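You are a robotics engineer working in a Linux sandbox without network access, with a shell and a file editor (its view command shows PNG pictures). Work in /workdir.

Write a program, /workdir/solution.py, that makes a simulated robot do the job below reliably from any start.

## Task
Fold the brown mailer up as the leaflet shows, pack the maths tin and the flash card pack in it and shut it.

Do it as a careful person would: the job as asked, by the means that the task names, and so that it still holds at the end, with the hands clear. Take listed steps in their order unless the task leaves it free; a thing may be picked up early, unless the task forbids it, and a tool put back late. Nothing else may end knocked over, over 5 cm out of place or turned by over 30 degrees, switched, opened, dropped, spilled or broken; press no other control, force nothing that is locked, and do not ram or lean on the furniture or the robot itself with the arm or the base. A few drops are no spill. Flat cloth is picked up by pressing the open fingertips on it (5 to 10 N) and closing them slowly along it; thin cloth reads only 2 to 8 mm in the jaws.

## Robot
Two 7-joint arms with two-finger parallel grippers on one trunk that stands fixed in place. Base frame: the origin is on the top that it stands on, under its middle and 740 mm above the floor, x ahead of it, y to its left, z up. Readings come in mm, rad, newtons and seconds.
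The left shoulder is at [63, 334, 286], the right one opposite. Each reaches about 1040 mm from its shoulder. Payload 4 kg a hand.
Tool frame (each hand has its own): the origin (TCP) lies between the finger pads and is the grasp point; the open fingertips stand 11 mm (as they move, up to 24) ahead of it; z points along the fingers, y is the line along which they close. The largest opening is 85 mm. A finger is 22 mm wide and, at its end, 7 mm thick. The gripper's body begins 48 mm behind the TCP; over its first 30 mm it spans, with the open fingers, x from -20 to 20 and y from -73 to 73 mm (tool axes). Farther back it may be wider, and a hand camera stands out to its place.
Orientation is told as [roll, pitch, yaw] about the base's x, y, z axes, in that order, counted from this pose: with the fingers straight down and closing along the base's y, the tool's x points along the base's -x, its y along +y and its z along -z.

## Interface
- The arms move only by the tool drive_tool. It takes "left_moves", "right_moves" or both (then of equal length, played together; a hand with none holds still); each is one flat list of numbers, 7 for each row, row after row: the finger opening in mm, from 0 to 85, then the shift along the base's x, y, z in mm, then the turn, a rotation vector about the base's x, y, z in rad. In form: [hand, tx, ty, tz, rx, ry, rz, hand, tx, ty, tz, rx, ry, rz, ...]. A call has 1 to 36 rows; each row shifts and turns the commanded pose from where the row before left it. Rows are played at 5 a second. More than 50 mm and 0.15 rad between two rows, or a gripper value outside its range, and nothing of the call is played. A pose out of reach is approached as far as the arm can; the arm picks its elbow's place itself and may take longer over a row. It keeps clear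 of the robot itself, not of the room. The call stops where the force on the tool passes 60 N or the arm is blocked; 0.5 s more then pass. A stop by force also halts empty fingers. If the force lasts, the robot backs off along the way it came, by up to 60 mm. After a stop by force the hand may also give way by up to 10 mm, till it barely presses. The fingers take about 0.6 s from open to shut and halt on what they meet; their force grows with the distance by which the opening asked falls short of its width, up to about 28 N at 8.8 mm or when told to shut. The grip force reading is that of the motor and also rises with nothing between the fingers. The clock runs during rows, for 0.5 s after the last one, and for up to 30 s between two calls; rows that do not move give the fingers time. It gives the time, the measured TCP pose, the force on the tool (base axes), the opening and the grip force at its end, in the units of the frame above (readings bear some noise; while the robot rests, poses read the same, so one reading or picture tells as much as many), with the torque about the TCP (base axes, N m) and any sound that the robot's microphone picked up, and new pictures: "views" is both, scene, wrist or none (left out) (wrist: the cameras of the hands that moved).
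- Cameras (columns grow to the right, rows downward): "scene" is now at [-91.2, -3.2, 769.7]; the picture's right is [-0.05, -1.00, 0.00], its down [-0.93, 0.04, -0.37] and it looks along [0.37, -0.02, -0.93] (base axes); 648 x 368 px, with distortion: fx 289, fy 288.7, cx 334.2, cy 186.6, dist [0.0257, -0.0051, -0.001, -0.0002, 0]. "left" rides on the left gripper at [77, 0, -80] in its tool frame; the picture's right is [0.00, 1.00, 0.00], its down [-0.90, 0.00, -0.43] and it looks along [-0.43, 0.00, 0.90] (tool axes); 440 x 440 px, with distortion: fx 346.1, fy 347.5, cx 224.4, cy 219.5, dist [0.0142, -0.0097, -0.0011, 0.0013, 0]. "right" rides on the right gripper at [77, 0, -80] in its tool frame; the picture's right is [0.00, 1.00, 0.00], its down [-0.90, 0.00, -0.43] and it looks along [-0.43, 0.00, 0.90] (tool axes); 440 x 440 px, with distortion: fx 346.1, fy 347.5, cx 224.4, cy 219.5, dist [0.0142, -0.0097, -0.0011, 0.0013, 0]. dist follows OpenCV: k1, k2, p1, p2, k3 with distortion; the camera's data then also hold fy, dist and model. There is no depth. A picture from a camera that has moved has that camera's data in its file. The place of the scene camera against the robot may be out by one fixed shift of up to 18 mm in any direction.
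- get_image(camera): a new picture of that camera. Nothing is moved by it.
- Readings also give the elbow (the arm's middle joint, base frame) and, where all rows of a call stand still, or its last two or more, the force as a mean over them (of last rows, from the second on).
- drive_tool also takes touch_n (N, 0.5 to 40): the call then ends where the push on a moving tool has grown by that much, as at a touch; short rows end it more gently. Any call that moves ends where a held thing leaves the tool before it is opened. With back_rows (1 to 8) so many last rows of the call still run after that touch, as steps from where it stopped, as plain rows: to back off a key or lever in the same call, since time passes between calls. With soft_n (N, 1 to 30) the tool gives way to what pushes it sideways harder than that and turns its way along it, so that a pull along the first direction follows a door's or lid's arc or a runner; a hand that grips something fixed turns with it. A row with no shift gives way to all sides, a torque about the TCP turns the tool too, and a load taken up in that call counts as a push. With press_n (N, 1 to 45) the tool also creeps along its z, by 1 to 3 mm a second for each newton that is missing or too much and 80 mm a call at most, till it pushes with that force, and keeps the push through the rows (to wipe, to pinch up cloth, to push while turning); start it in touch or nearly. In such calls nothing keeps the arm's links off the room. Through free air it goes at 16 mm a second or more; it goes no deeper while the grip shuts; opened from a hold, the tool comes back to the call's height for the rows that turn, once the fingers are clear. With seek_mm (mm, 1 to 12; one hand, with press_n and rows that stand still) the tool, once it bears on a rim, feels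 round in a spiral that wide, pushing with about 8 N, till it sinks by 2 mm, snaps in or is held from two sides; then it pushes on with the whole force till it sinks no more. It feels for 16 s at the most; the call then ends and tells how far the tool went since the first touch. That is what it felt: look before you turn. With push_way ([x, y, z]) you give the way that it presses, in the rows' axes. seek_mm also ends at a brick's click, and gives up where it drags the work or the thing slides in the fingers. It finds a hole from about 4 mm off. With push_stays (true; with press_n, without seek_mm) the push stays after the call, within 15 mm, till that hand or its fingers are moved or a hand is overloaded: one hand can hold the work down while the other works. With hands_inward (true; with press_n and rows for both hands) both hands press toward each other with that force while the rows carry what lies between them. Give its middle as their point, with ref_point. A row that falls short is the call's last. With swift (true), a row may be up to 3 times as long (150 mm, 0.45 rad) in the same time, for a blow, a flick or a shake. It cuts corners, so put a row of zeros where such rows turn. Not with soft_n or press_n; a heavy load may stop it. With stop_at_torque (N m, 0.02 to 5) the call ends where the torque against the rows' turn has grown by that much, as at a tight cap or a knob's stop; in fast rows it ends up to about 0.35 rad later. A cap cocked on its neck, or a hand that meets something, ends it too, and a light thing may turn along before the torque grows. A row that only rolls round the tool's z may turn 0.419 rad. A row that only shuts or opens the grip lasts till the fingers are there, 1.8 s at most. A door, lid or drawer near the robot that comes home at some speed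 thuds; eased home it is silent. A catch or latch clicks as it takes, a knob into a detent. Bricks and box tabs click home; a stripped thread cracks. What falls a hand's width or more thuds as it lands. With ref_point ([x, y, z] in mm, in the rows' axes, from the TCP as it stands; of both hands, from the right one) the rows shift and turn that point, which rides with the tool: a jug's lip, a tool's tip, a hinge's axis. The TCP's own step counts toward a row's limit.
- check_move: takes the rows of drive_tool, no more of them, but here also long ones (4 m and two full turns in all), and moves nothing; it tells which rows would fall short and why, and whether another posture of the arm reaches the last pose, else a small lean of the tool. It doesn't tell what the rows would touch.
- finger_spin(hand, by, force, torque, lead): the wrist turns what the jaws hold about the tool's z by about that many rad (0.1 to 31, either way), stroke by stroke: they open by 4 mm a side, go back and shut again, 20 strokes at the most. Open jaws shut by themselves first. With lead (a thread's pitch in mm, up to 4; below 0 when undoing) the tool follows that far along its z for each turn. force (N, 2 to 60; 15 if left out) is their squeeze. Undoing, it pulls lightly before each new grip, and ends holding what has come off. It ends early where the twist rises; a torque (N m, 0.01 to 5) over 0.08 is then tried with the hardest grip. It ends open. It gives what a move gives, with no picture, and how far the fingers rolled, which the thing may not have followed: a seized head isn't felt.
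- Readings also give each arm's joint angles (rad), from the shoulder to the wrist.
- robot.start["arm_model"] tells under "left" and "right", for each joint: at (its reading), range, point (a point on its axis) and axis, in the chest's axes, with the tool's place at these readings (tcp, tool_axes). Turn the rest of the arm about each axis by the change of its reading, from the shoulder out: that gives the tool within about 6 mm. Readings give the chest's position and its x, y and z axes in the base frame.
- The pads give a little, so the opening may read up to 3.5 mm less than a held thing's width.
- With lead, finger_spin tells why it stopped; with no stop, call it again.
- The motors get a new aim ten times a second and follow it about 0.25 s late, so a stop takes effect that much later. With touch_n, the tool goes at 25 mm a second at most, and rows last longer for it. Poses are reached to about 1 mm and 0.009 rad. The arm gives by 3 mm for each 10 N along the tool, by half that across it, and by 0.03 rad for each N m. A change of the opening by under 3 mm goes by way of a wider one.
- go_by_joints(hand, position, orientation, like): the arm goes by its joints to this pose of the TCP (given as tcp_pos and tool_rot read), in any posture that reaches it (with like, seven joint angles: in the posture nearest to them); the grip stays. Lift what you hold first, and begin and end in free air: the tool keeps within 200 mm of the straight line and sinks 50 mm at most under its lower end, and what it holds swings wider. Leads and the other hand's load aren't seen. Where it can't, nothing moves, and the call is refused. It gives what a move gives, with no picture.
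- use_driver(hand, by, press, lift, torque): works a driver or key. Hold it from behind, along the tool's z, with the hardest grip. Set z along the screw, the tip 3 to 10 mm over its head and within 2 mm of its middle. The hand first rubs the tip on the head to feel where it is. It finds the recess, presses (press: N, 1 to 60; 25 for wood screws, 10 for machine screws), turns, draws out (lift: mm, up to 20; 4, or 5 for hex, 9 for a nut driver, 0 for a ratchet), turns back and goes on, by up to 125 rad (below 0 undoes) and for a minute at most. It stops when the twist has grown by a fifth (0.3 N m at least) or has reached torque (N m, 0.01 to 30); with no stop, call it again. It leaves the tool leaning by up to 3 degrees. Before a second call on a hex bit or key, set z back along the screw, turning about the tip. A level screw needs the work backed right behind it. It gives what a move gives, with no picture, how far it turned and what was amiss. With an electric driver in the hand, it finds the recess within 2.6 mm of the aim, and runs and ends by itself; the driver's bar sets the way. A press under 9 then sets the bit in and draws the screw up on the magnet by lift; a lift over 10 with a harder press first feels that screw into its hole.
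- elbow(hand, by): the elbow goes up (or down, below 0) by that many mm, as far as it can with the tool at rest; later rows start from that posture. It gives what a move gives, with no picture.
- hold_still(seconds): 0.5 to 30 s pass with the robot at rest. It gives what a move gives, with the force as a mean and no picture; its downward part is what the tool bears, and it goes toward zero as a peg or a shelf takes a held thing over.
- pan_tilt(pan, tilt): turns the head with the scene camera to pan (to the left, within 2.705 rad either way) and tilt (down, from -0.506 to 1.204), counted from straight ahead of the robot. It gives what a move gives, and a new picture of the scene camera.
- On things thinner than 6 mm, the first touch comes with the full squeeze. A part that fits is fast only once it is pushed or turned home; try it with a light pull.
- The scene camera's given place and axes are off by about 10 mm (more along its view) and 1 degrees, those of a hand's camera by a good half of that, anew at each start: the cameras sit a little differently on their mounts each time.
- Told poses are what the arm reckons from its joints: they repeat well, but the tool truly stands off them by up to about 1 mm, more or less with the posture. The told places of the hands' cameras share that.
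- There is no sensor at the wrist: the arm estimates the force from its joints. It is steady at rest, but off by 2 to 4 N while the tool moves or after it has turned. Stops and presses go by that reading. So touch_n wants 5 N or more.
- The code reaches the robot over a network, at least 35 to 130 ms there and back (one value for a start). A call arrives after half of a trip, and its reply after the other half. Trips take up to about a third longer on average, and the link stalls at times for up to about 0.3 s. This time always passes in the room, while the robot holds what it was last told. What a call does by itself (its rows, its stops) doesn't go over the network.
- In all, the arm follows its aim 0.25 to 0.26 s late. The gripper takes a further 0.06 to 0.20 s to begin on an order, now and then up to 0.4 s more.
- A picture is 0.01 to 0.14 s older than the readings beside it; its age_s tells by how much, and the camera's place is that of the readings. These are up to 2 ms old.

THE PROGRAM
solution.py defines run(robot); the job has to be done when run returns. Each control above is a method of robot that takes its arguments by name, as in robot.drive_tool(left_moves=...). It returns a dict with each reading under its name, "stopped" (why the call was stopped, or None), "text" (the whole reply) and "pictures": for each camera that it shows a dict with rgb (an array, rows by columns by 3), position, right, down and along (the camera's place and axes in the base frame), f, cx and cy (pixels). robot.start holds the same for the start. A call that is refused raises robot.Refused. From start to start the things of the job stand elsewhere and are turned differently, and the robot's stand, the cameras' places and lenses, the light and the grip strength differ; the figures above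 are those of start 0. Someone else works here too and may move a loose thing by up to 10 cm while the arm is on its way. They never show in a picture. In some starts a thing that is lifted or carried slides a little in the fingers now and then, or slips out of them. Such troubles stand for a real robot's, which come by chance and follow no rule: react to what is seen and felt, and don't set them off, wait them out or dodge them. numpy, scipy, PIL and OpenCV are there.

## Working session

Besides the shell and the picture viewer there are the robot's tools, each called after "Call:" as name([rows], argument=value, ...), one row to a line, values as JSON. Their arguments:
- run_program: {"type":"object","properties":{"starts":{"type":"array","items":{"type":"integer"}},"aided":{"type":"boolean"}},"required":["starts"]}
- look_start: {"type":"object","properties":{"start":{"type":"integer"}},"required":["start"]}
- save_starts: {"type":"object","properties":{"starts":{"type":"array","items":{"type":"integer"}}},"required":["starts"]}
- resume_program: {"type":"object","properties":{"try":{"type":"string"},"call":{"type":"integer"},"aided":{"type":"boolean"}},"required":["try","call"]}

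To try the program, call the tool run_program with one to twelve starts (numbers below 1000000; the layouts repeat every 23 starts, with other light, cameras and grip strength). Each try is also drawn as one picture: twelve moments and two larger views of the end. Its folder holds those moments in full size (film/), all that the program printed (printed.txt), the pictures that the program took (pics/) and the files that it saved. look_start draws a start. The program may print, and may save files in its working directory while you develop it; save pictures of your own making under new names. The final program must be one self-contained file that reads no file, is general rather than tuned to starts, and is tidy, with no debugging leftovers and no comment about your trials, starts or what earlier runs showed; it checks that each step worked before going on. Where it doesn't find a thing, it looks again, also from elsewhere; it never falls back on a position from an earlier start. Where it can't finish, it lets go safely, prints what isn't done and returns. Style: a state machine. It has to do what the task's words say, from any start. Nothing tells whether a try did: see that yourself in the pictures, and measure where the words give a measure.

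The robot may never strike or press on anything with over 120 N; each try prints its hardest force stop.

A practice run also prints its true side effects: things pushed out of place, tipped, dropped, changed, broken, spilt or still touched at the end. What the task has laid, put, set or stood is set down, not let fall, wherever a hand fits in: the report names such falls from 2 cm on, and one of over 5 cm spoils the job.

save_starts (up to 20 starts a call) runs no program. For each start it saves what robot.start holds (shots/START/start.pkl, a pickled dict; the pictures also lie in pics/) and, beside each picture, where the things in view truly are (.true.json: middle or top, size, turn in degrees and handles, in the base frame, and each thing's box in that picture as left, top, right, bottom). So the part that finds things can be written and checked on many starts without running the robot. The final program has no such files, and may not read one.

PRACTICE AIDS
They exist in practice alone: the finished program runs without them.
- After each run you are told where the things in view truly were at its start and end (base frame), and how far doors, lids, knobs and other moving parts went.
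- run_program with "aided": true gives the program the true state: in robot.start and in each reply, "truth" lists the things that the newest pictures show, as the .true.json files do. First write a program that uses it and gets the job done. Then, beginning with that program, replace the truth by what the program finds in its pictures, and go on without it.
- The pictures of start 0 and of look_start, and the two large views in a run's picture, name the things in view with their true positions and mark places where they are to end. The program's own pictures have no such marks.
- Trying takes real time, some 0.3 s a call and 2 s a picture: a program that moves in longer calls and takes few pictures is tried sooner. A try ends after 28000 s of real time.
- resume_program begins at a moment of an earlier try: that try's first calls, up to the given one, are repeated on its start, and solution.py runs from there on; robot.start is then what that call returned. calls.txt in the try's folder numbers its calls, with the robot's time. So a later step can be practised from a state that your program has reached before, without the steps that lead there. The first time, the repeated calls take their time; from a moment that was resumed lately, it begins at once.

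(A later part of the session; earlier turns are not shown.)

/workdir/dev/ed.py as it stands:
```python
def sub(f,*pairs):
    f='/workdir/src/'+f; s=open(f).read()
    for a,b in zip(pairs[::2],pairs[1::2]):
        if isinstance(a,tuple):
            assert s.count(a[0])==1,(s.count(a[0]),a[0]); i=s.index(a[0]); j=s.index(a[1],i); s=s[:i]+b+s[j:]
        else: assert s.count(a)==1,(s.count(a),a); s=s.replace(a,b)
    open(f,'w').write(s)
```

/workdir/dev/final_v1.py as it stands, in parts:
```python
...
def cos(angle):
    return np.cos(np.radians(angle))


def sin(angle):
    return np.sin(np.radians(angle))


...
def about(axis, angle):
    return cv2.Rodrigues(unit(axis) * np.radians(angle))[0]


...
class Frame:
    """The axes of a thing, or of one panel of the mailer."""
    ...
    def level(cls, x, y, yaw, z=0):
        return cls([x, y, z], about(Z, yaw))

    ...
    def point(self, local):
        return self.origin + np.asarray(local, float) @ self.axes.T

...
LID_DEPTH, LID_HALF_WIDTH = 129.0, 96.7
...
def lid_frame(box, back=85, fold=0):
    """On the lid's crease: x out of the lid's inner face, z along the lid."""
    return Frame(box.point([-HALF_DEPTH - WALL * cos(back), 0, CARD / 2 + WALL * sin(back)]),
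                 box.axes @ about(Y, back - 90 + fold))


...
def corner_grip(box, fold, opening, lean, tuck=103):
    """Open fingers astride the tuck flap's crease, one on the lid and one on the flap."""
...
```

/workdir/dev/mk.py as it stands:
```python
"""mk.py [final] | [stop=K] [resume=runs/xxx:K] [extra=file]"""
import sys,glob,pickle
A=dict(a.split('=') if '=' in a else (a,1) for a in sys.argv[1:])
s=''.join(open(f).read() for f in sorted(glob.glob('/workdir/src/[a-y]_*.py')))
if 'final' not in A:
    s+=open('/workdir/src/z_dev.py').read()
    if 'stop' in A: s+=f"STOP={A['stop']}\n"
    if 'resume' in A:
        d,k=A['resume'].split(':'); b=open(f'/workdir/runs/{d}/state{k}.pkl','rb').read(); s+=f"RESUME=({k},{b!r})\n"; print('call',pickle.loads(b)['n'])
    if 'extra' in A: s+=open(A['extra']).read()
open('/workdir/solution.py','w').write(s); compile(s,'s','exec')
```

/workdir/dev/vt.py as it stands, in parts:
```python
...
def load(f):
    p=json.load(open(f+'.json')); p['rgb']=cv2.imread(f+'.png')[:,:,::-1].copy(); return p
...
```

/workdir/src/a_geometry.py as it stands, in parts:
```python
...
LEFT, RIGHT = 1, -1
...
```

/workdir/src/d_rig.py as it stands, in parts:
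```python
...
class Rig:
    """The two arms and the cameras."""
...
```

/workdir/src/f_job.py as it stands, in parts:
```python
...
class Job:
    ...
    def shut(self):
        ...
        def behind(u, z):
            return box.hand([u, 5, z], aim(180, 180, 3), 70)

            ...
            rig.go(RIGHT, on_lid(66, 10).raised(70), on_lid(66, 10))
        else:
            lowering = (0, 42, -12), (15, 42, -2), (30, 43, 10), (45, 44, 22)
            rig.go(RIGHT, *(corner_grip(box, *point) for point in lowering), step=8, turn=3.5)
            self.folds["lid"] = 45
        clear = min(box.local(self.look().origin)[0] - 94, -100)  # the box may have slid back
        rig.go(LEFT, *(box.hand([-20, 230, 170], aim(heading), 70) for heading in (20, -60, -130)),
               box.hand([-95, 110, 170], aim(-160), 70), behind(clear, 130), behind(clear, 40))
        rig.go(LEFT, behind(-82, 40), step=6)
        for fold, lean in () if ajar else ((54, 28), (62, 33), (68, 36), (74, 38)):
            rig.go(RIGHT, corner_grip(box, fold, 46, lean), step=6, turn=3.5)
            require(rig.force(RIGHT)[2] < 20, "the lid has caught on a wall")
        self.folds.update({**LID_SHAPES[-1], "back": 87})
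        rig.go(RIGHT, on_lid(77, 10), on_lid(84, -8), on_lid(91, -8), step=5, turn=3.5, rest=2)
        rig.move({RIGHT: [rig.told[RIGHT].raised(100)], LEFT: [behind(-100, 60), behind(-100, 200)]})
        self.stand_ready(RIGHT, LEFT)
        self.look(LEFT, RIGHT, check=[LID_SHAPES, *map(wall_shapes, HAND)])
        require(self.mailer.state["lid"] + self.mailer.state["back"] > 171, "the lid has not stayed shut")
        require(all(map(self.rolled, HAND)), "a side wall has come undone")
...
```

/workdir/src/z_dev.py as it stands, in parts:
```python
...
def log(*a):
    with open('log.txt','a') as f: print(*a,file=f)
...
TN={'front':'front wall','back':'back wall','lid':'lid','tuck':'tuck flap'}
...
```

```bash
cd /workdir; for d in runs/088_*; do echo "## $d $(grep -E 'click|thud' $d/log.txt | awk '{printf "%s %s | ", $1, $5}')"; grep -E '!!|rot off' $d/log.txt | grep -v 'left the tool' | cut -c1-130;  for n in maths flash; do grep "MOVED.* $n" $d/log.txt | tail -1 | sed 's/.*>//' | tr '\n' ' '; done; echo; done; awk '/^== 13/{f=1} f' runs/088_start64/log.txt | grep -v MOVED | sed 's/ q [-0-9,]*//g' | cut -c1-260
```

```text
## runs/088_start58 168 squeeze:1242 | 203 squeeze:1242 | 
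 224,5,12,54,0  229,0,29,54,0 
## runs/088_start59 165 squeeze:1242 | 199 squeeze:1242 | 
 240,3,12,-125,0  239,-3,29,-126,0 
## runs/088_start60 166 squeeze:1242 | 201 squeeze:1242 | 
 232,1,12,53,0  235,-2,29,-128,0 
## runs/088_start61 165 squeeze:1242 | 199 squeeze:1242 | 
 234,4,12,54,0  237,1,29,54,0 
## runs/088_start62 150 squeeze:1242 | 185 squeeze:1242 | 
 223,6,12,-127,0  226,5,29,53,0 
## runs/088_start64 166 squeeze:1242 | 202 squeeze:1242 | 
 218,5,12,53,0  211,4,29,53,0 
## runs/088_start65 166 squeeze:1232 | 203 squeeze:1242 | 
 232,8,12,-124,0  228,2,29,-125,0 
## runs/088_start66 168 squeeze:1242 | 203 squeeze:1242 | 
 237,2,12,-125,0  236,-2,29,55,0 
## runs/088_start67 184 squeeze:1242 | 220 squeeze:1242 | 
 226,5,12,-128,0  220,1,29,53,0 
## runs/088_start68 232 squeeze:1242 | 268 squeeze:1242 | 
 235,1,12,-125,0  239,0,29,55,0 
== 13 fold the left wing and the tuck flap from call 271 t 542.2
272 . 544.7 go stand_ready:897 l p 390,220,210 F 0,-2,0 w 84.7 
273 . 545.9 dr stand_ready:896 r p 390,-219,210 F -3,-3,1 w 85.1 
276 LOOK 3 0.92 224,-8,35 err 0,0,0 front=85/85 back=89/88 feL=86/90 beL=86 oL=89/90 tL=81/90 iL=98/89 feR=79/90 beR=84/90 oR=90/90 tR=82/93 iR=98/86 wR=103/102
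277 . 552.0 dr fold_wing:1388 r p 149,-65,315 F -2,-2,2 w 49.9 
279 LOOK 2 0.94 224,-8,35 err 0,0,0 front=82/85 back=87/88 feL=86/90 beL=90 oL=86/90 tL=81/90 iL=98/89 feR=90 beR=90 oR=90/90 tR=82/93 iR=98/86 wR=101/102
280 . 555.0 dr fold_wing:1390 r p 156,-61,227 F -2,-1,2 w 2.9 
281 . 558.8 dr slide:934 r p 156,45,228 F -3,-3,1 w 2.9 
283 LOOK 2 0.88 224,4,-35 err 0,0,0 tilt 1 front=85/85 back=88/88 feL=90/90 beL=83 oL=86/90 tL=81/90 iL=98/89 feR=89 beR=89/90 oR=86/90 tR=79/93 iR=98/86 wR=98/102
284 . 561.5 dr fold_wing:1398 l p 201,196,147 F 0,0,-1 w 48.8 
285 . 567.1 dr fold_wing:1399 l p 212,116,153 F 1,-1,0 w 21.6 
286 . 574.0 dr fold_wing:1400 l p 211,118,153 F 3,-4,1 w 8.4 
287 . 576.4 dr fold_tuck:1417 r p 154,47,228 F -4,-2,2 w 29.9 
288 . 578.6 dr fold_tuck:1418 r p 136,70,258 F -3,-3,2 w 0.0 
289 . 581.7 dr fold_tuck:1419 r p 187,35,220 F -7,-2,9 w 0.0 
290 . 584.3 dr fold_tuck:1420 r p 158,56,263 F -3,-2,2 w 44.4 
291 . 587.1 dr fold_tuck:1421 r p 170,47,209 F -5,-1,8 w 41.6 
292 . 589.8 dr fold_wing:1405 l p 278,202,190 F 0,-1,-1 w 48.4 
== 14 shut the lid from call 292 t 589.8
293 LOOK 1 1.00 216,8,-37 err 1,0,0 front=87/85 back=87/88 tuck=98/95 feL=90/90 beL=90 oL=88/90 tL=81/90 iL=98/89 wL=101/104 feR=88 beR=88/90 oR=90/90 tR=81/93 iR=98/86 wR=101/102
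294 . 594.0 dr shut:1453 r p 242,-12,156 F -2,-3,6 w 44.9 
295 LOOK 1 0.99 214,6,-38 err 2,-1,0 front=87/85 back=87/88 lid=44/45 tuck=97/96 feL=90/90 beL=90 oL=90/90 tL=81/90 iL=98/89 wL=101/103 feR=88/90 beR=88 oR=90/90 tR=81/93 iR=98/86 wR=101/101
296 . 602.3 dr shut:1456 l p 162,99,160 F 0,0,1 w 70.4 
297 . 603.9 dr shut:1456 l p 140,72,57 F -1,-2,1 w 70.4 
298 . 605.1 dr shut:1458 l p 153,62,56 F -4,4,2 w 70.8 
299 . 607.2 dr shut:1460 r p 250,-19,138 F -2,-3,4 w 46.9 
300 . 608.4 dr shut:1460 r p 256,-23,123 F -2,-3,4 w 46.9 
301 . 610.5 dr shut:1460 r p 259,-26,111 F -1,-4,4 w 47.3 
302 . 611.5 dr shut:1460 r p 260,-26,107 F -2,-7,26 w 53.2 
303 . 613.1 dr let_go:913 l p 153,62,56 F -4,2,0 w 85.1 
304 . 614.8 dr let_go:913 l p 150,65,147 F 0,-1,1 w 85.1 
305 . 615.6 dr let_go:913 l p 150,64,147 F -1,-1,0 w 85.1 
305 !! let_go:913 stopped in row 2 (right hand): the held thing left the tool; t
306 . 617.7 dr let_go:913 l p 149,64,280 F -2,-1,-1 w 85.1 r p 258,-25,99 F -4,-3,5 w 46.9 
307 . 619.3 dr let_go:913 r p 258,-25,98 F -4,-2,2 w 72.8 
308 . 621.6 dr let_go:913 r p 302,-59,168 F -4,-2,1 w 72.8 
309 . 623.5 dr let_go:913 r p 302,-58,280 F -4,-3,0 w 72.8 
310 . 627.4 go stand_ready:897 r p 390,-220,210 F -4,-2,2 w 72.8 
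311 . 628.9 dr stand_ready:899 r p 390,-220,210 F -4,-2,3 w 85.1 
312 . 637.8 go stand_ready:897 l p 390,220,210 F -2,-2,-1 w 85.1 
315 LOOK 3 0.95 209,10,-37 err 1,1,0 front=84/85 back=90/89 lid=72/73 tuck=93/96 feL=79/90 beL=85 oL=90/90 tL=81/90 iL=98/89 wL=101/103 feR=88/90 beR=88 oR=89/90 tR=81/93 iR=98/86 wR=100/101
== 14 shut the lid from call 315 t 637.8
316 LOOK 1 0.99 210,9,-38 err 2,0,-1 front=85/85 back=89/89 lid=70/73 tuck=93/96 feL=90/90 beL=90 oL=89/90 tL=81/90 iL=98/89 wL=101/103 feR=88/90 beR=88 oR=84/90 tR=81/93 iR=98/86 wR=101/101
317 . 644.1 dr shut:1450 r p 250,-22,127 F -4,-3,2 w 46.4 
318 LOOK 1 1.00 210,9,-38 err 2,0,-1 front=85/85 back=88/89 lid=71/73 tuck=93/96 feL=90/90 beL=89 oL=89/90 tL=81/90 iL=98/89 wL=101/103 feR=87/90 beR=88 oR=90/90 tR=81/93 iR=98/86 wR=101/101
319 . 652.5 dr shut:1456 l p 132,75,146 F 0,0,0 w 70.4 
320 . 653.8 dr shut:1456 l p 133,76,56 F -2,-1,1 w 70.4 
321 . 655.0 dr shut:1458 l p 148,64,56 F -2,0,0 w 70.4 
322 . 658.6 dr shut:1463 r p 254,-25,93 F -3,-2,5 w 46.4 
323 . 660.7 dr shut:1464 l p 133,75,216 F -1,-1,0 w 70.4 r p 253,-25,192 F -3,-2,2 w 46.4 
324 . 664.3 dr stand_ready:896 r p 390,-221,210 F -5,-2,1 w 85.1 
325 . 673.2 go stand_ready:897 l p 390,220,210 F -1,-1,-2 w 70.4 
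326 . 674.6 dr stand_ready:899 l p 390,220,210 F -1,-1,-2 w 85.1 
329 LOOK 3 0.97 208,10,-37 err 0,1,0 front=84/85 back=90/89 lid=92/89 tuck=88/89 feL=85/90 beL=84 oL=90/90 tL=81/90 iL=98/89 wL=101/103 feR=88/90 beR=88 oR=90/90 tR=76/93 iR=99/86 wR=101/101
```

```bash
cd /workdir; for d in runs/087_* runs/088_*; do echo "${d#runs/} $(grep -E ' dr shut:1460' $d/log.txt | tail -2| sed 's/.* F //; s/ q .*//' | tr '\n' '|') $(awk '/^== 14/{f=1} f&&/LOOK/{print $5,$6,$7; n++} n==2{exit}' $d/log.txt | tr '\n' '|') $(awk '/^== 14/{f=1} f&&/LOOK/{n++} n==2{print; exit}' $d/log.txt | grep -oE '(lid|tuck)=[0-9/]*' | tr '\n' ' ')"; done
```

```text
087_start46 2,-1,1 w 47.6|4,-3,4 w 47.1| 230,5,-36 err 1,-2,0|224,2,-36 err 2,-2,0| lid=47/46 tuck=97/96 
087_start48 3,-1,6 w 47.5|5,-1,6 w 47.5| 233,6,-36 err 0,1,0|231,5,-35 err 1,1,1| lid=45/44 tuck=101/100 
087_start49 4,-4,4 w 45.9|2,-6,4 w 47.4| 229,6,-36 err 1,-1,-1|222,8,-36 err 2,-1,0| lid=45/48 tuck=94/90 
087_start50 -2,-1,1 w 46.8|-2,-2,0 w 46.4| 224,10,-36 err 0,0,0|219,8,-36 err 0,0,0| lid=46/44 tuck=99/100 
087_start51 2,-3,4 w 46.4|2,-4,3 w 46.4| 232,4,-36 err 2,0,1|230,2,-37 err 2,-1,0| lid=46/44 tuck=100/100 
087_start52 0,-3,6 w 47.2|-1,-2,6 w 47.2| 225,9,-37 err 1,2,0|221,6,-37 err 1,0,0| lid=46/42 tuck=100/101 
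087_start53 0,-3,5 w 47.5|-3,-4,5 w 46.8| 229,9,-35 err 0,0,1|223,5,-35 err 0,-2,0| lid=45/44 tuck=97/98 
087_start54 1,0,5 w 47.2|1,0,3 w 46.8| 227,7,-35 err 0,-1,1|224,5,-36 err 1,-2,0| lid=46/44 tuck=99/99 
087_start55 -1,-2,6 w 46.8|1,-4,7 w 46.8| 211,7,-35 err 1,-1,1|207,5,-35 err 1,-1,0| lid=46/46 tuck=98/98 
087_start56 -1,0,3 w 47.3|1,2,3 w 46.8| 225,10,-36 err 0,1,1|221,9,-37 err 0,1,0| lid=43/42 tuck=96/99 
087_start57 3,-1,1 w 46.2|5,0,0 w 46.2| 220,8,-37 err 0,0,1|216,6,-38 err 0,-1,0| lid=46/45 tuck=100/101 
088_start58 2,-2,4 w 47.7|3,-3,4 w 47.2| 228,7,-36 err 0,-2,0|224,5,-36 err 1,-3,0| lid=47/45 tuck=98/97 
088_start59 5,0,2 w 46.7|6,-2,1 w 46.7| 235,5,-36 err 3,0,1|233,4,-36 err 3,0,0| lid=46/45 tuck=97/98 
088_start60 3,-6,3 w 46.7|3,-5,4 w 46.7| 233,5,-38 err 1,0,0|229,3,-38 err 1,-1,0| lid=46/47 tuck=99/98 
088_start61 2,-2,0 w 46.4|4,-1,3 w 46.4| 233,7,-36 err 2,1,0|233,5,-37 err 3,-1,-1| lid=46/45 tuck=100/101 
088_start62 2,-2,0 w 47.5|4,-2,1 w 47.5| 223,8,-37 err 0,1,0|221,6,-37 err 0,0,0| lid=46/44 tuck=101/102 
088_start64 -1,-4,4 w 47.3|-2,-7,26 w 53.2| 216,8,-37 err 1,0,0|214,6,-38 err 2,-1,0| lid=44/45 tuck=97/96 
088_start65 4,1,6 w 45.6|3,1,4 w 45.6| 228,7,-36 err 0,0,1|227,5,-37 err 1,0,0| lid=48/46 tuck=102/102 
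088_start66 0,-3,-3 w 47.3|1,-3,-2 w 47.3| 235,4,-35 err 0,-1,0|230,2,-35 err 0,-2,0| lid=45/46 tuck=97/96 
088_start67 4,-2,5 w 46.5|6,-3,5 w 46.5| 222,8,-37 err 0,1,0|218,6,-37 err 0,0,0| lid=47/46 tuck=98/98 
088_start68 4,-2,6 w 47.3|3,-2,9 w 47.3| 235,6,-35 err 2,2,0|233,5,-35 err 1,1,0| lid=45/45 tuck=99/99 
```

```bash
cd /workdir/dev; python3 - <<'E'
import sys; sys.path.insert(0,'.')
exec(open('final_v1.py').read())
box=Frame.level(0,0,0)
np.set_printoptions(precision=1,suppress=True)
for fold,lean in ((45,22),(54, 28), (62, 33), (68, 36), (71,37),(74, 38)):
    p=corner_grip(box,fold,46,lean)
    lid=lid_frame(box,88,fold); c=lid.point([0,0,LID_DEPTH])
    out=[]
    for tuck in (90,96,101):
        out.append(c+56*(about(Y,tuck)@lid.axes[:,2]))
    print(fold,'corner',c[[0,2]],'tips',[(p.tip+s*23*p.axes[:,1])[[0,2]] for s in (-1,1)],'outer faces',[(p.tip+s*30*p.axes[:,1])[[0,2]] for s in (-1,1)],'tuck end',[o[[0,2]] for o in out])
print('front top',66.5+62.8*cos(85),1.5+62.8*sin(85))
E
ls /workdir/runs/088_start64/film | head -20; ls /workdir/runs/088_start64/pics | tail -12
```

```text
45 corner [ 19.3 158.3] tips [array([  1.4, 141. ]), array([ 44.1, 123.8])] outer faces [array([ -5. , 143.6]), array([ 50.6, 121.1])] tuck end [array([ 60.3, 120.1]), array([ 56., 116.]), array([ 52.2, 113. ])]
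54 corner [ 33.  143.4] tips [array([ 11.1, 127.8]), array([ 51.7, 106.2])] outer faces [array([  4.9, 131.1]), array([ 57.8, 103. ])] tuck end [array([67.4, 99.3]), array([62.6, 95.9]), array([58.4, 93.5])]
62 corner [ 43.  128.5] tips [array([ 17.5, 115.1]), array([56.1, 90.1])] outer faces [array([ 11.6, 119. ]), array([61.9, 86.3])] tuck end [array([71., 80.]), array([65.8, 77.3]), array([61.3, 75.5])]
68 corner [ 49.2 116.4] tips [array([ 20.7, 105.1]), array([57.9, 78.1])] outer faces [array([ 15. , 109.2]), array([63.6, 74. ])] tuck end [array([71.9, 65.3]), array([66.5, 63.2]), array([61.8, 61.9])]
71 corner [ 51.8 110.2] tips [array([ 21.6, 100. ]), array([58.3, 72.3])] outer faces [array([ 16. , 104.2]), array([63.9, 68.1])] tuck end [array([71.8, 57.9]), array([66.2, 56.1]), array([61.5, 55. ])]
74 corner [ 54.  103.8] tips [array([22.3, 94.8]), array([58.5, 66.5])] outer faces [array([16.8, 99.1]), array([64. , 62.2])] tuck end [array([71.3, 50.6]), array([65.6, 49. ]), array([60.8, 48.2])]
front top 71.97338064455293 64.06102704016162
00_0s.png
01_72s.png
02_114s.png
03_187s.png
04_243s.png
05_347s.png
06_392s.png
07_477s.png
08_519s.png
09_594s.png
10_640s.png
11_675s.png
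347_right.json
347_right.png
348_scene.json
348_scene.png
350_scene.json
350_scene.png
359_scene.json
359_scene.png
360_left.json
360_left.png
361_right.json
361_right.png
```

```bash
cd /workdir/dev; cat x_shut.py; cat > x_tuck.py <<'E'

run1=run
def run(robot):
    go=Rig.go
    def truth(rig,tag):
        sp=rig.robot; sp.truth={}; sp.get_image(camera='scene'); sp.get_image(camera='right')
        T={k:sp.truth.get('brown mailer '+TN[k],{}).get('now') for k in ('lid','tuck','back','front')}
        m=sp.truth.get('brown mailer')
        try:
            lid=lid_frame(Frame.level(0,0,0),T['back'],T['lid']); e=lid.point([0,0,LID_DEPTH])+56*(about(Y,T['tuck'])@lid.axes[:,2])
        except Exception: e=None
        log(sp.n,'TRUTH',tag,T,m and m['centre'],'tuck end',e)
    def go2(rig,side,*way,**k):
        go(rig,side,*way,**k); f=sys._getframe(1); RIG[:]=[rig]
        if f.f_code.co_name in('shut','fold_tuck') and side==RIGHT: truth(rig,f.f_lineno)
    Rig.go=go2; RIG=[]
    run1(robot)
    for _ in range(2):
        RIG[0].robot.hold_still(seconds=30); truth(RIG[0],'after')
E
python3 mk.py resume=088_start64:13 extra=x_tuck.py
```

```text
req0=require; N=[0,0]
def require(c,p):
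    if 'caught' in p:
        N[0]+=1
        if N[0]==1: raise Setback('injected catch')
    if 'stayed shut' in p:
        N[1]+=1
        if N[1]==9: raise Setback('injected ajar')
    req0(c,p)
call 271
```

Call:
resume_program(try="088_start64", call=271, aided=true)

```text
start 64: the program ran to its end; ended at 700 s after 67 calls; force stops 0; side effects: none; picture: runs/089_start64/film.png
truly, at the start (base frame, mm): brown mailer middle [162.0, 145.0, 2.0], turned 101.0 degrees; maths tin middle [93.0, -162.0, 9.0], turned 15.0 degrees; brown mailer inside top [159.0, 144.0, 3.0], turned 101.0 degrees; flash card pack middle [203.0, 611.0, 9.0], turned -95.0 degrees; brown mailer left front ear middle [282.0, 30.0, 2.0], turned to -0.0 degrees (shut 90.0, open 0.0); brown mailer front wall middle [259.0, 163.0, 2.0], turned to 0.0 degrees (shut 90.0, open 0.0); brown mailer left outer wall middle [188.0, 7.0, 2.0], turned to 0.0 degrees (shut 90.0, open 0.0); brown mailer left wall top middle [195.0, -27.0, 2.0], turned to 0.0 degrees (shut 90.0, open 0.0); brown mailer left inner wall middle [201.0, -61.0, 2.0], turned to 0.0 degrees (shut 90.0, open 0.0); brown mailer left back ear middle [92.0, -5.0, 2.0], turned to 0.0 degrees (shut 90.0, open 0.0); brown mailer right front ear middle [233.0, 295.0, 2.0], turned to -0.0 degrees (shut 90.0, open 0.0); brown mailer back wall middle [66.0, 127.0, 2.0], turned to -0.0 degrees (shut 90.0, open 0.0); leaflet middle [-151.0, 559.0, 133.0], turned 101.0 degrees; brown mailer right outer wall middle [137.0, 283.0, 2.0], turned to 0.0 degrees (shut 90.0, open 0.0); brown mailer right wall top middle [130.0, 317.0, 2.0], turned to 0.0 degrees (shut 90.0, open 0.0)
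truly, at the end (base frame, mm): brown mailer middle [217.0, 5.0, 2.0], turned 52.0 degrees; brown mailer right wall top middle [281.0, 88.0, 64.0], turned to 93.2 degrees (shut 90.0, open 0.0); brown mailer right outer wall middle [283.0, 90.0, 33.0], turned to 89.6 degrees (shut 90.0, open 0.0); brown mailer right front ear middle [312.0, 64.0, 34.0], turned to 89.5 degrees (shut 90.0, open 0.0); brown mailer right inner wall middle [279.0, 85.0, 33.0], turned to 86.1 degrees (shut 90.0, open 0.0); brown mailer right lid wing middle [272.0, 78.0, 43.0], turned to 103.2 degrees (shut 90.0, open 0.0); brown mailer front wall middle [271.0, -38.0, 33.0], turned to 85.2 degrees (shut 90.0, open 0.0); brown mailer tuck flap middle [266.0, -34.0, 39.0], turned to 88.5 degrees (shut 90.0, open 0.0); brown mailer left front ear middle [183.0, -102.0, 34.0], turned to 89.5 degrees (shut 90.0, open 0.0); brown mailer lid middle [214.0, 7.0, 66.0], turned to 90.2 degrees (shut 90.0, open 0.0); brown mailer left wall top middle [152.0, -78.0, 64.0], turned to 93.6 degrees (shut 90.0, open 0.0); brown mailer left lid wing middle [159.0, -68.0, 43.0], turned to 101.3 degrees (shut 90.0, open 0.0); brown mailer left inner wall middle [154.0, -75.0, 33.0], turned to 85.7 degrees (shut 90.0, open 0.0); brown mailer left outer wall middle [150.0, -81.0, 33.0], turned to 89.6 degrees (shut 90.0, open 0.0); brown mailer back wall middle [164.0, 46.0, 33.0], turned to 88.8 degrees (shut 90.0, open 0.0)
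truly, parts that move: brown mailer left front ear turns from 90 (shut) to 0 (open) degrees: -0 at the start, -0 to 152 on the way, 89.5 at the end; brown mailer front wall turns from 90 (shut) to 0 (open) degrees: 0 at the start, 0 to 90.1 on the way, 85.2 at the end; brown mailer left outer wall turns from 90 (shut) to 0 (open) degrees: 0 at the start, -0.2 to 90.4 on the way, 89.6 at the end; brown mailer left wall top turns from 90 (shut) to 0 (open) degrees: 0 at the start, 0 to 99.3 on the way, 93.6 at the end; brown mailer left inner wall turns from 90 (shut) to 0 (open) degrees: 0 at the start, 0 to 109 on the way, 85.7 at the end; brown mailer left back ear turns from 90 (shut) to 0 (open) degrees: 0 at the start, -0.8 to 143.2 on the way, 89.6 at the end; brown mailer right front ear turns from 90 (shut) to 0 (open) degrees: -0 at the start, -0 to 150.7 on the way, 89.5 at the end; brown mailer back wall turns from 90 (shut) to 0 (open) degrees: -0 at the start, -0 to 134.8 on the way, 88.8 at the end
The mailer is folded, packed and shut.
```

```bash
cd /workdir; d=$(ls -d runs/*|sort -V|tail -1); echo $d; grep -E 'TRUTH|shut:1460' $d/log.txt | sed 's/ q [-0-9,]*//g' | cut -c1-200
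```

```text
runs/089_start64
290 TRUTH 1418 {'lid': -2.6, 'tuck': 0.9, 'back': 88.0, 'front': 85.2} [217.0, 8.0, 2.0] tuck end [-82.6   0.  248.4]
293 TRUTH 1419 {'lid': 0.8, 'tuck': 89.3, 'back': 88.0, 'front': 85.2} [216.0, 11.0, 2.0] tuck end [-15.4   0.  194.8]
296 TRUTH 1420 {'lid': -1.3, 'tuck': 44.3, 'back': 88.0, 'front': 85.2} [215.0, 9.0, 2.0] tuck end [-39.4   0.  235. ]
299 TRUTH 1421 {'lid': -0.7, 'tuck': 95.8, 'back': 88.0, 'front': 85.2} [215.0, 9.0, 2.0] tuck end [-18.8   0.  189.8]
304 TRUTH 1453 {'lid': 46.9, 'tuck': 89.2, 'back': 88.7, 'front': 85.2} [207.0, 11.0, 2.0] tuck end [ 64.    0.  114.8]
310 . 611.4 dr shut:1460 r p 250,-16,136 F -1,-5,4 w 46.4 
312 TRUTH 1460 {'lid': 54.7, 'tuck': 97.8, 'back': 88.8, 'front': 85.2} [211.0, 8.0, 2.0] tuck end [62.8  0.  91.6]
313 . 612.9 dr shut:1460 r p 255,-20,121 F -2,-2,3 w 46.4 
315 TRUTH 1460 {'lid': 61.6, 'tuck': 98.0, 'back': 88.8, 'front': 85.2} [211.0, 8.0, 2.0] tuck end [65.   0.  75.6]
316 . 614.4 dr shut:1460 r p 258,-22,109 F -2,-4,4 w 47.5 
318 TRUTH 1460 {'lid': 67.3, 'tuck': 97.4, 'back': 88.8, 'front': 85.2} [211.0, 8.0, 2.0] tuck end [66.   0.  62.6]
319 . 615.7 dr shut:1460 r p 260,-23,98 F 0,-5,5 w 47.3 
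321 TRUTH 1460 {'lid': 73.2, 'tuck': 96.6, 'back': 88.8, 'front': 85.2} [211.0, 8.0, 2.0] tuck end [65.9  0.  49. ]
325 TRUTH 1463 {'lid': 90.2, 'tuck': 88.5, 'back': 88.8, 'front': 85.2} [217.0, 5.0, 2.0] tuck end [63.6  0.  10.3]
335 TRUTH after {'lid': 90.2, 'tuck': 88.5, 'back': 88.8, 'front': 85.2} [217.0, 5.0, 2.0] tuck end [63.6  0.  10.3]
338 TRUTH after {'lid': 90.2, 'tuck': 88.5, 'back': 88.8, 'front': 85.2} [217.0, 5.0, 2.0] tuck end [63.6  0.  10.3]
```

```bash
cd /workdir/dev; python3 - <<'E'
from ed import sub
sub('f_job.py','behind(-82, 40)','behind(-80, 40)',
'rig.go(RIGHT, corner_grip(box, fold, 46, lean), step=6, turn=3.5)','rig.go(RIGHT, corner_grip(box, fold, 46, lean, tuck=106), step=6, turn=3.5)')
E
python3 mk.py resume=088_start64:14 extra=x_tuck.py
```

```text
call 292
```

Call:
resume_program(try="088_start64", call=292, aided=true)

```text
start 64: the program ran to its end; ended at 700 s after 37 calls; force stops 0; side effects: none; picture: runs/090_start64/film.png
truly, at the start (base frame, mm): brown mailer middle [162.0, 145.0, 2.0], turned 101.0 degrees; maths tin middle [93.0, -162.0, 9.0], turned 15.0 degrees; brown mailer inside top [159.0, 144.0, 3.0], turned 101.0 degrees; flash card pack middle [203.0, 611.0, 9.0], turned -95.0 degrees; brown mailer left front ear middle [282.0, 30.0, 2.0], turned to -0.0 degrees (shut 90.0, open 0.0); brown mailer front wall middle [259.0, 163.0, 2.0], turned to 0.0 degrees (shut 90.0, open 0.0); brown mailer left outer wall middle [188.0, 7.0, 2.0], turned to 0.0 degrees (shut 90.0, open 0.0); brown mailer left wall top middle [195.0, -27.0, 2.0], turned to 0.0 degrees (shut 90.0, open 0.0); brown mailer left inner wall middle [201.0, -61.0, 2.0], turned to 0.0 degrees (shut 90.0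, open 0.0); brown mailer left back ear middle [92.0, -5.0, 2.0], turned to 0.0 degrees (shut 90.0, open 0.0); brown mailer right front ear middle [233.0, 295.0, 2.0], turned to -0.0 degrees (shut 90.0, open 0.0); brown mailer back wall middle [66.0, 127.0, 2.0], turned to -0.0 degrees (shut 90.0, open 0.0); leaflet middle [-151.0, 559.0, 133.0], turned 101.0 degrees; brown mailer right outer wall middle [137.0, 283.0, 2.0], turned to 0.0 degrees (shut 90.0, open 0.0); brown mailer right wall top middle [130.0, 317.0, 2.0], turned to 0.0 degrees (shut 90.0, open 0.0)
truly, at the end (base frame, mm): brown mailer middle [219.0, 0.0, 2.0], turned 52.0 degrees; brown mailer right wall top middle [284.0, 83.0, 64.0], turned to 93.2 degrees (shut 90.0, open 0.0); brown mailer right outer wall middle [286.0, 86.0, 33.0], turned to 89.6 degrees (shut 90.0, open 0.0); brown mailer right front ear middle [315.0, 59.0, 34.0], turned to 89.5 degrees (shut 90.0, open 0.0); brown mailer right inner wall middle [281.0, 80.0, 33.0], turned to 86.1 degrees (shut 90.0, open 0.0); brown mailer right lid wing middle [275.0, 73.0, 43.0], turned to 103.2 degrees (shut 90.0, open 0.0); brown mailer front wall middle [274.0, -42.0, 33.0], turned to 85.2 degrees (shut 90.0, open 0.0); brown mailer tuck flap middle [269.0, -38.0, 39.0], turned to 88.7 degrees (shut 90.0, open 0.0); brown mailer left front ear middle [186.0, -107.0, 34.0], turned to 89.5 degrees (shut 90.0, open 0.0); brown mailer left wall top middle [155.0, -83.0, 64.0], turned to 93.6 degrees (shut 90.0, open 0.0); brown mailer lid middle [217.0, 2.0, 66.0], turned to 90.0 degrees (shut 90.0, open 0.0); brown mailer left lid wing middle [162.0, -72.0, 43.0], turned to 101.3 degrees (shut 90.0, open 0.0); brown mailer left inner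 wall middle [157.0, -80.0, 33.0], turned to 85.7 degrees (shut 90.0, open 0.0); brown mailer left outer wall middle [153.0, -86.0, 33.0], turned to 89.6 degrees (shut 90.0, open 0.0); brown mailer back wall middle [166.0, 41.0, 33.0], turned to 88.9 degrees (shut 90.0, open 0.0)
truly, parts that move: brown mailer left front ear turns from 90 (shut) to 0 (open) degrees: -0 at the start, -0 to 89.5 on the way, 89.5 at the end; brown mailer front wall turns from 90 (shut) to 0 (open) degrees: 0 at the start, 0 to 85.2 on the way, 85.2 at the end; brown mailer left outer wall turns from 90 (shut) to 0 (open) degrees: 0 at the start, 0 to 89.6 on the way, 89.6 at the end; brown mailer left wall top turns from 90 (shut) to 0 (open) degrees: 0 at the start, 0 to 93.8 on the way, 93.6 at the end; brown mailer left inner wall turns from 90 (shut) to 0 (open) degrees: 0 at the start, 0 to 85.7 on the way, 85.7 at the end; brown mailer left back ear turns from 90 (shut) to 0 (open) degrees: 0 at the start, 0 to 0 on the way, 0 at the end; brown mailer right front ear turns from 90 (shut) to 0 (open) degrees: -0 at the start, -0 to 89.5 on the way, 89.5 at the end; brown mailer back wall turns from 90 (shut) to 0 (open) degrees: -0 at the start, -0 to 88.9 on the way, 88.9 at the end
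The mailer is folded, packed and shut.
```

```bash
cd /workdir; d=$(ls -d runs/*|sort -V|tail -1); echo $d; grep -E 'TRUTH|shut:14(58|60)|LOOK' $d/log.txt | sed 's/ q [-0-9,]*//g' | cut -c1-130
```

```text
runs/090_start64
293 LOOK 1 1.00 217,6,-37 err 2,0,0 front=87/85 back=87/88 tuck=98/97 feL=90/90 beL=90 oL=88/90 tL=81/93 iL=98/86 wL=101/104 feR=8
296 TRUTH 1453 {'lid': 44.7, 'tuck': 97.5, 'back': 88.7, 'front': 85.2} [211.0, 4.0, 2.0] tuck end [ 56.    0.  114.3]
297 LOOK 1 0.98 213,3,-37 err 2,-1,0 front=81/85 back=87/89 lid=45/45 tuck=97/98 feL=90/90 beL=89 oL=90/90 tL=81/93 iL=98/86 wL=10
300 . 608.2 dr shut:1458 l p 153,60,56 F -5,3,2 w 70.4 
301 . 610.1 dr shut:1460 r p 249,-20,136 F -1,-4,4 w 46.4 
303 TRUTH 1460 {'lid': 54.0, 'tuck': 100.9, 'back': 88.8, 'front': 85.2} [212.0, 4.0, 2.0] tuck end [59.8  0.  91.8]
304 . 611.6 dr shut:1460 r p 254,-24,120 F -2,-4,6 w 46.4 
306 TRUTH 1460 {'lid': 61.2, 'tuck': 101.8, 'back': 88.9, 'front': 85.2} [212.0, 3.0, 2.0] tuck end [61.5  0.  75.1]
307 . 612.9 dr shut:1460 r p 257,-26,110 F -1,-4,5 w 47.5 
309 TRUTH 1460 {'lid': 66.4, 'tuck': 101.0, 'back': 88.9, 'front': 85.2} [212.0, 3.0, 2.0] tuck end [62.8  0.  63.5]
310 . 614.2 dr shut:1460 r p 258,-28,98 F -1,-6,4 w 47.5 
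312 TRUTH 1460 {'lid': 72.5, 'tuck': 100.3, 'back': 88.9, 'front': 85.2} [212.0, 3.0, 2.0] tuck end [62.6  0.  49.7]
316 TRUTH 1463 {'lid': 89.9, 'tuck': 88.8, 'back': 88.9, 'front': 85.2} [219.0, 0.0, 2.0] tuck end [63.6  0.  10.7]
323 LOOK 3 0.97 220,1,-38 err 1,1,0 front=85/85 back=89/89 lid=91/90 tuck=88/89 feL=80/90 beL=83 oL=91/90 tL=81/93 iL=98/86 wL=101
326 TRUTH after {'lid': 90.0, 'tuck': 88.7, 'back': 88.9, 'front': 85.2} [219.0, 0.0, 2.0] tuck end [63.6  0.  10.5]
329 TRUTH after {'lid': 90.0, 'tuck': 88.7, 'back': 88.9, 'front': 85.2} [219.0, 0.0, 2.0] tuck end [63.6  0.  10.5]
```

```bash
cd /workdir; ls pics | head -40; ls; grep -l leaflet shots/*/pics/*.true.json 2>/dev/null | wc -l
```

```text
a.png
m0.png
m1.png
dev
pics
runs
shots
solution.py
src
start0
9
```

```bash
cd /workdir; cat src/c_vision.py src/e_planning.py
```

```text
# ---------------------------------------------------------------- seeing

BALL = unit([p for p in np.ndindex(3, 3, 3) if p != (1, 1, 1)] - np.ones(3))
CARD_TINT = (0.175, -0.26)  # log of red and of blue over green
WORK_AREA = np.stack(np.meshgrid(np.arange(90, 260, 5), np.arange(-300, 300, 5), 0), axis=-1)[:, :, 0]
MOUNT_PLAY = {0: 1.0, 1: 1.0, 2: 1.0, 3: 10.0, 4: 10.0, 5: 15.0}


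class Camera:
    """What is learnt of a camera: its turn and shift on its mount, and its colour cast."""

    def __init__(self):
        self.state = dict.fromkeys(MOUNT_PLAY, 0.0)
        self.gains = None

    def learn_cast(self, colours):
        """Judge the cast by the brown card, which is the reddest quarter of the work area."""
        tints = np.log(colours[:, ::2] / colours[:, 1:2])
        card = tints[np.argsort(tints @ (3, -1))[-len(tints) // 4:]]
        for _ in range(3):
            card = tints[np.linalg.norm(tints - np.median(card, axis=0), axis=1) < 0.08]
        self.gains = np.exp(np.insert(CARD_TINT - np.median(card, axis=0), 1, 0)).astype(np.float32)


def sample(image, pixels, outside=0):
    pixels = np.clip(np.nan_to_num(pixels, nan=-9), -9, 9999).astype(np.float32)
    return cv2.remap(image.astype(np.float32), pixels[..., 0], pixels[..., 1], cv2.INTER_LINEAR,
                     borderMode=cv2.BORDER_CONSTANT, borderValue=outside).reshape(pixels.shape[:-1])


def fill_hulls(shape, clouds):
    mask = np.zeros(shape, np.uint8)
    for cloud in clouds:
        cloud = cloud[np.isfinite(cloud[..., 0])]
        if len(cloud) > 2:
            cv2.fillConvexPoly(mask, cv2.convexHull((cloud * 16).astype(np.int32)), 1, shift=4)
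    return mask


class View:
    """One picture, with the part of it that the robot itself hides."""

    def __init__(self, picture, camera, balls):
        self.picture, self.camera = picture, camera
        self.rgb = cv2.GaussianBlur(picture["rgb"].astype(np.float32) + 0.5, (0, 0), 0.6)
        self.told = Frame(picture["position"], np.array([picture[k] for k in ("right", "down", "along")]).T)
        self.shape = self.rgb.shape[:2]
        balls = balls[self.told.local(balls[:, :3])[:, 2] > balls[:, 3] + 10]
        self.hidden = fill_hulls(self.shape, self.project(balls[:, None, :3] + (balls[:, None, 3:] + 9) * BALL))
        if camera.gains is None:
            pixels = self.project(WORK_AREA)
            colours = np.stack([sample(channel, pixels) for channel in cv2.split(self.rgb)], axis=-1)
            camera.learn_cast(colours[sample(self.hidden, pixels, 1) == 0])
        self.rgb *= camera.gains
        self.colours = {}

    @property
    def frame(self):
        mount = np.array(list(self.camera.state.values()))
        return Frame(self.told.point(mount[3:]), self.told.axes @ cv2.Rodrigues(np.radians(mount[:3]))[0])

    def project(self, points):
        picture, local = self.picture, self.frame.local(points)
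        depth = np.where(local[..., 2] > 5, local[..., 2], np.nan)
        x, y = local[..., 0] / depth, local[..., 1] / depth
        k1, k2, p1, p2, k3 = picture["dist"]
        r2 = np.minimum(x * x + y * y, 3)
        radial = 1 + r2 * (k1 + r2 * (k2 + r2 * k3)) + 2 * np.clip(p1 * y + p2 * x, -0.01, 0.01)
        return np.stack([picture["cx"] + picture["f"] * (x * radial + p2 * r2),
                         picture["cy"] + picture["fy"] * (y * radial + p1 * r2)], axis=-1)

    def colour(self, thing):
        if thing not in self.colours:
            self.colours[thing] = [a.astype(np.float32) for a in thing.colour(*cv2.split(self.rgb))]
        return self.colours[thing]

    def silhouette(self, thing):
        return fill_hulls(self.shape, [self.project(piece) for piece in thing.slabs()])

    def agreement(self, thing):
        """Pixels of the thing's colour inside its silhouette, less those of other colours."""
        return ((2 * self.colour(thing)[0] - 1) * (self.silhouette(thing) > self.hidden)).sum()

    def match_edges(self, thing, span):
        """Pair spots on the thing's outline with the colour edges within `span` pixels of them.

        Gives the spots (as weights of the slabs' corners), the outward normals, the
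        edges' pixels, and the number of spots that should have been in sight.
        """
        slabs = thing.slabs()
        corners = np.vstack([piece.reshape(-1, 3) for piece in slabs])
        spots, normals, first = [np.zeros((0, len(corners)))], [np.zeros((0, 2))], 0
        for piece in slabs:
            pixels = self.project(piece.reshape(-1, 3))
            if np.isfinite(pixels).all():
                hull = cv2.convexHull(pixels.astype(np.float32), returnPoints=False).ravel()
                for a, b in zip(hull, np.roll(hull, -1)):
                    along = pixels[b] - pixels[a]
                    count = min(int(np.linalg.norm(along) / 4), 24)
                    weights = np.zeros((count, len(corners)))
                    weights[:, first + b] = (np.arange(count) + 1) / (count + 1)
                    weights[:, first + a] = 1 - weights[:, first + b]
                    spots.append(weights)
                    normals.append(np.tile(unit([along[1], -along[0]]), (count, 1)))
            first += len(pixels)
        spots, normals = np.vstack(spots), np.vstack(normals)
        if not len(spots):
            return spots, normals, normals, 0
        pixels = self.project(spots @ corners)

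        def across(image, steps, outside=0):
            return sample(image, pixels[:, None] + normals[:, None] * np.asarray(steps)[..., None], outside)

        body = across(self.silhouette(thing), [-3, 2.5, 4])
        in_sight = (body[:, 0] > 0.9) & (body[:, 1:].max(axis=1) < 0.1)
        in_sight &= across(self.hidden, [-3, 0, 3], 1).max(axis=1) < 0.1
        steps = np.arange(-span, span + 0.1, 0.5)
        mask, strength = self.colour(thing)
        on = across(mask, steps) > 0.5
        cost = np.where(on[:, :-1] & ~on[:, 1:], np.abs(steps[:-1] + 0.25), np.inf)
        rough = steps[cost.argmin(axis=1)] + 0.25
        profile = across(strength, rough[:, None] + np.arange(-2.75, 3, 0.5))
        contrast = profile[:, :1] - profile[:, -1:]
        fine = np.clip((profile - profile[:, -1:]) / np.maximum(contrast, 1), 0, 1).sum(axis=1) / 2 - 3
        good = in_sight & np.isfinite(cost.min(axis=1)) & (contrast[:, 0] > 6)
        return spots[good], normals[good], (pixels + normals * (rough + fine)[:, None])[good], in_sight.sum()


def fit(thing, views, play, cameras=(), spans=(10, 5, 3)):
    """Adjust a thing, and the given cameras, till its outline lies on the edges in the views.

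    `play` tells by how much each number that may change is likely to be off.
    Gives the share of the outline in sight that has an edge on it in the end.
    """
    free = [(thing.state, key, sigma) for key, sigma in play.items()]
    free += [(camera.state, key, sigma) for camera in cameras for key, sigma in MOUNT_PLAY.items()]
    start = [state[key] for state, key, _ in free]

    def misses(change):
        for (state, key, sigma), value, step in zip(free, start, change):
            state[key] = value + sigma * step
        corners = np.vstack([piece.reshape(-1, 3) for piece in thing.slabs()])
        return np.nan_to_num(np.concatenate([((view.project(spots @ corners) - edges) * normals).sum(axis=1)
                                             for view, (spots, normals, edges, _) in zip(views, matches)]))

    change, eye = np.zeros(len(free)), np.eye(len(free))
    for span in spans:
        matches = [view.match_edges(thing, span) for view in views]
        miss = misses(change)
        slopes = np.array([(misses(change + 0.02 * row) - miss) / 0.02 for row in eye]).T
        step = np.zeros(len(free))
        for scale in np.geomspace(span, span / 5, 8):
            weighted = slopes.T / (1 + ((miss + slopes @ step) / scale) ** 2) ** 2
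            step = -np.linalg.solve(weighted @ slopes + eye, weighted @ miss + change)
        change += step
        miss = misses(change)
    return (np.abs(miss) < spans[-1] / 2).sum() / max(sum(match[3] for match in matches), 12)


def search(thing, views, reach, turns):
    """Slide and turn a thing over the table to where it covers most of its colour."""
    cell, centre, yaw = 4, thing.frame.origin * [1, 1, 0], thing.state["yaw"]

    def shadow(view):
        eye = view.frame.origin
        return [((eye + (piece - eye) * eye[2] / (eye[2] - piece[..., 2:])) - centre)[..., :2] / cell
                for piece in thing.slabs()]

    half = int(max(np.linalg.norm(piece, axis=-1).max() for view in views for piece in shadow(view))) + 8
    steps = cell * np.arange(-half - reach // cell, half + reach // cell + 1)
    table = centre + np.stack([*np.meshgrid(steps, steps), np.zeros((len(steps),) * 2)], axis=-1)
    evidence = [sample((view.colour(thing)[0] - 0.3) * (1 - view.hidden), view.project(table)) for view in views]
    found = []
    for turn in turns:
        thing.state["yaw"] = yaw + turn
        scores = sum(cv2.matchTemplate(seen, np.float32(fill_hulls((2 * half + 1,) * 2,
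                                                                   [piece + half for piece in shadow(view)])),
                                       cv2.TM_CCORR) for view, seen in zip(views, evidence))
        found.append((scores.max(), turn, cv2.minMaxLoc(scores)[3]))
    _, turn, place = max(found)
    thing.state.update(zip("xy", centre[:2] + (np.array(place) - reach // cell) * cell), yaw=wrap(yaw + turn))


# ---------------------------------------------------------------- finding room and ways for the items

class Table:
    """A map of the bare part of the work top, in cells of 5 mm."""
    CELLS = np.stack([*np.meshgrid(np.arange(0, 600, 5), np.arange(-700, 700, 5)), np.zeros((280, 120))], axis=-1)

    def __init__(self, views, things):
        votes = known = 0
        for view in views:
            green = view.rgb[..., 1]
            grey = (np.abs(np.log(view.rgb / green[..., None])).max(axis=2) < 0.085) & (view.hidden == 0)
            bare = grey & (green > 0.55 * np.percentile(green * grey, 90))
            pixels = view.project(self.CELLS)
            votes += sample((2.0 * bare - 1) * (1 - view.hidden), pixels)
            known += sum(sample(view.silhouette(thing), pixels) for thing in things)
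        bare = cv2.morphologyEx(np.uint8(votes > 0), cv2.MORPH_OPEN, np.ones((5, 5)))
        self.edge = np.percentile((bare * self.CELLS[..., 0])[60:-60].max(axis=1), 75)
        self.bare = (bare | cv2.dilate(np.uint8(known > 0), np.ones((9, 9)))) & (self.CELLS[..., 0] < self.edge)

    def footprint(self, slabs, margin):
        cells = fill_hulls(self.bare.shape, [(piece - self.CELLS[0, 0])[..., :2] / 5 for piece in slabs])
        return cv2.dilate(cells, cv2.getStructuringElement(cv2.MORPH_ELLIPSE, (margin // 5 * 2 + 1,) * 2))

    def spots(self, item, taken):
        """Free places for an item, the nearest first."""
        room = cv2.distanceTransform(np.uint8(self.bare > taken), cv2.DIST_L2, 5) * 5
        spots = []
        for place in self.CELLS[::4, ::4][room[::4, ::4] > 38]:
            if place[0] < 180 or np.linalg.norm(place - item.frame.origin) < 30:
                continue
            for yaw in range(0, 360, 30):
                spot = Frame.level(*place[:2], yaw)
                spine = spot.point(np.outer([-1, 0, 1], X) * (item.size[0] / 2 - 20))
                if sample(room, (spine - self.CELLS[0, 0])[None, :, :2] / 5).min() > 38:
                    spots.append(spot)
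        here = item.frame
        return sorted(spots, key=lambda spot: np.linalg.norm(spot.origin - here.origin)
                      + abs(spot.origin[1]) + abs(wrap(spot.yaw - here.yaw)) / 3)


class Hold:
    """A way to hold an item across its width, `offset` from its middle. A positive lean lowers the camera."""
    OPEN = 74

    def __init__(self, item, side, heading, lean, offset):
        self.item, self.side, self.heading, self.lean, self.offset = item, side, heading, lean, offset
        self.fits_box = -30 <= lean <= item.packing_lean and not offset

    @classmethod
    def all(cls, item):
        near, end = LEFT if item.state["y"] > 0 else RIGHT, item.size[0] / 2 - 16
        return [cls(item, side, heading, lean, offset)
                for offset in (0, end / 2, -end / 2, end, -end) for side in (near, -near)
                for lean in (0, 8, -8, 16, -16, 23, -23, 30, -30, 38, -38, -46, -54) for heading in (0, 180)]

    def at(self, frame, opening=OPEN):
        return frame.hand([self.offset, 0, 4 + 11 * abs(sin(self.lean))], aim(self.heading, self.heading, self.lean),
                          self.item.size[1]).grip(opening)

    def held(self, pose):
        """Where a hand has the item, taken as level."""
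        turned = Frame.level(0, 0, bearing(pose.axes[:, 1]) + 90 - self.heading)
        return Frame(pose.place - self.at(turned).place, turned.axes)

    def approach(self, frame):
        pose = self.at(frame)
        return [eased(pose.raised(height).moved(-back * pose.axes[:, 2]), self.side)
                for height, back in ((130, 80), (30, 80), (30, 0))]

    def allows(self, pose, obstacles):
        arm = pose.wrist - shoulder(self.side)
        if not WRIST_RANGE[0] <= np.linalg.norm(arm) <= WRIST_RANGE[1] or abs(wrist_roll(pose, self.side)) > 155:
            return False
        balls = hand_balls(pose)
        return (balls[:, 0] - balls[:, 3]).min() > -75 and gap(balls, obstacles) > 8

    def carry(self, stops, obstacles):
        """The hand's poses that take the item through the frames `stops`, or None if it can't."""
        way, least = [], min(gap(self.item.balls(stops[0]), TRUNK), 0) - 1
        for a, b in zip(stops, stops[1:]):
            first, last = (bearing(pose.wrist - shoulder(self.side)) + wrist_roll(pose, self.side)
                           for pose in (self.at(a), self.at(b)))
            for share in np.linspace(0, 1, 7):
                frame = a.toward(b, share, last - first)
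                level = self.at(frame, self.item.size[1] - 14)
                pose = eased(level, self.side)
                if (np.linalg.norm(level.turn_to(pose)) > 0.27 or gap(self.item.balls(frame), TRUNK) < least
                        or not self.allows(pose, obstacles)):
                    return None
                way.append(pose)
        return way


def lifted(frame, height):
    return Frame.level(*frame.origin[:2], frame.yaw, height)
```

```bash
cd /workdir; ls runs | head -5; ls runs/001*/ runs/001*/pics | head -40; df -h /workdir | tail -1
```

```text
003_start0
004_start9
005_start4
006_start4
007_start4
/dev/vda        252G  5.9G   76G   8% /ls: cannot access 'runs/001*/': No such file or directory
ls: cannot access 'runs/001*/pics': No such file or directory
```

```bash
cd /workdir; ls runs/003_start0 runs/003_start0/pics | head -40; python3 - <<'E'
import json,glob
for f in glob.glob('shots/*/pics/*.true.json'):
    for t in (lambda d: d if isinstance(d,list) else d.get('things',d.get('truth',[])))(json.load(open(f))):
        if t.get('name')=='leaflet': print(f,t)
E
```

```text
runs/003_start0:
pics

runs/003_start0/pics:
000_left.json
000_left.png
000_right.json
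000_right.png
000_scene.json
000_scene.png
shots/22/pics/000_scene.true.json {'name': 'leaflet', 'centre': [-134.0, 503.0, 133.0], 'size': [420.0, 193.0, 265.0], 'yaw': 99.0, 'tilt': 0, 'foot_top_z': [0.0, 265.0], 'box': [0, 185, 260, 278]}
shots/22/pics/000_right.true.json {'name': 'leaflet', 'centre': [-134.0, 503.0, 133.0], 'size': [420.0, 193.0, 265.0], 'yaw': 99.0, 'tilt': 0, 'foot_top_z': [0.0, 265.0]}
shots/22/pics/000_left.true.json {'name': 'leaflet', 'centre': [-134.0, 503.0, 133.0], 'size': [420.0, 193.0, 265.0], 'yaw': 99.0, 'tilt': 0, 'foot_top_z': [0.0, 265.0], 'box': [-1, -8, 44, 2]}
shots/18/pics/000_scene.true.json {'name': 'leaflet', 'centre': [-151.0, 559.0, 133.0], 'size': [420.0, 193.0, 265.0], 'yaw': 101.0, 'tilt': 0, 'foot_top_z': [0.0, 265.0], 'box': [-3, 169, 235, 267]}
shots/18/pics/000_right.true.json {'name': 'leaflet', 'centre': [-151.0, 559.0, 133.0], 'size': [420.0, 193.0, 265.0], 'yaw': 101.0, 'tilt': 0, 'foot_top_z': [0.0, 265.0]}
shots/18/pics/000_left.true.json {'name': 'leaflet', 'centre': [-151.0, 559.0, 133.0], 'size': [420.0, 193.0, 265.0], 'yaw': 101.0, 'tilt': 0, 'foot_top_z': [0.0, 265.0]}
shots/15/pics/000_scene.true.json {'name': 'leaflet', 'centre': [-145.0, 540.0, 133.0], 'size': [420.0, 193.0, 265.0], 'yaw': 93.0, 'tilt': 0, 'foot_top_z': [0.0, 265.0], 'box': [0, 219, 242, 316]}
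shots/15/pics/000_right.true.json {'name': 'leaflet', 'centre': [-145.0, 540.0, 133.0], 'size': [420.0, 193.0, 265.0], 'yaw': 93.0, 'tilt': 0, 'foot_top_z': [0.0, 265.0]}
shots/15/pics/000_left.true.json {'name': 'leaflet', 'centre': [-145.0, 540.0, 133.0], 'size': [420.0, 193.0, 265.0], 'yaw': 93.0, 'tilt': 0, 'foot_top_z': [0.0, 265.0], 'box': [-1, -8, 310, 14]}
```

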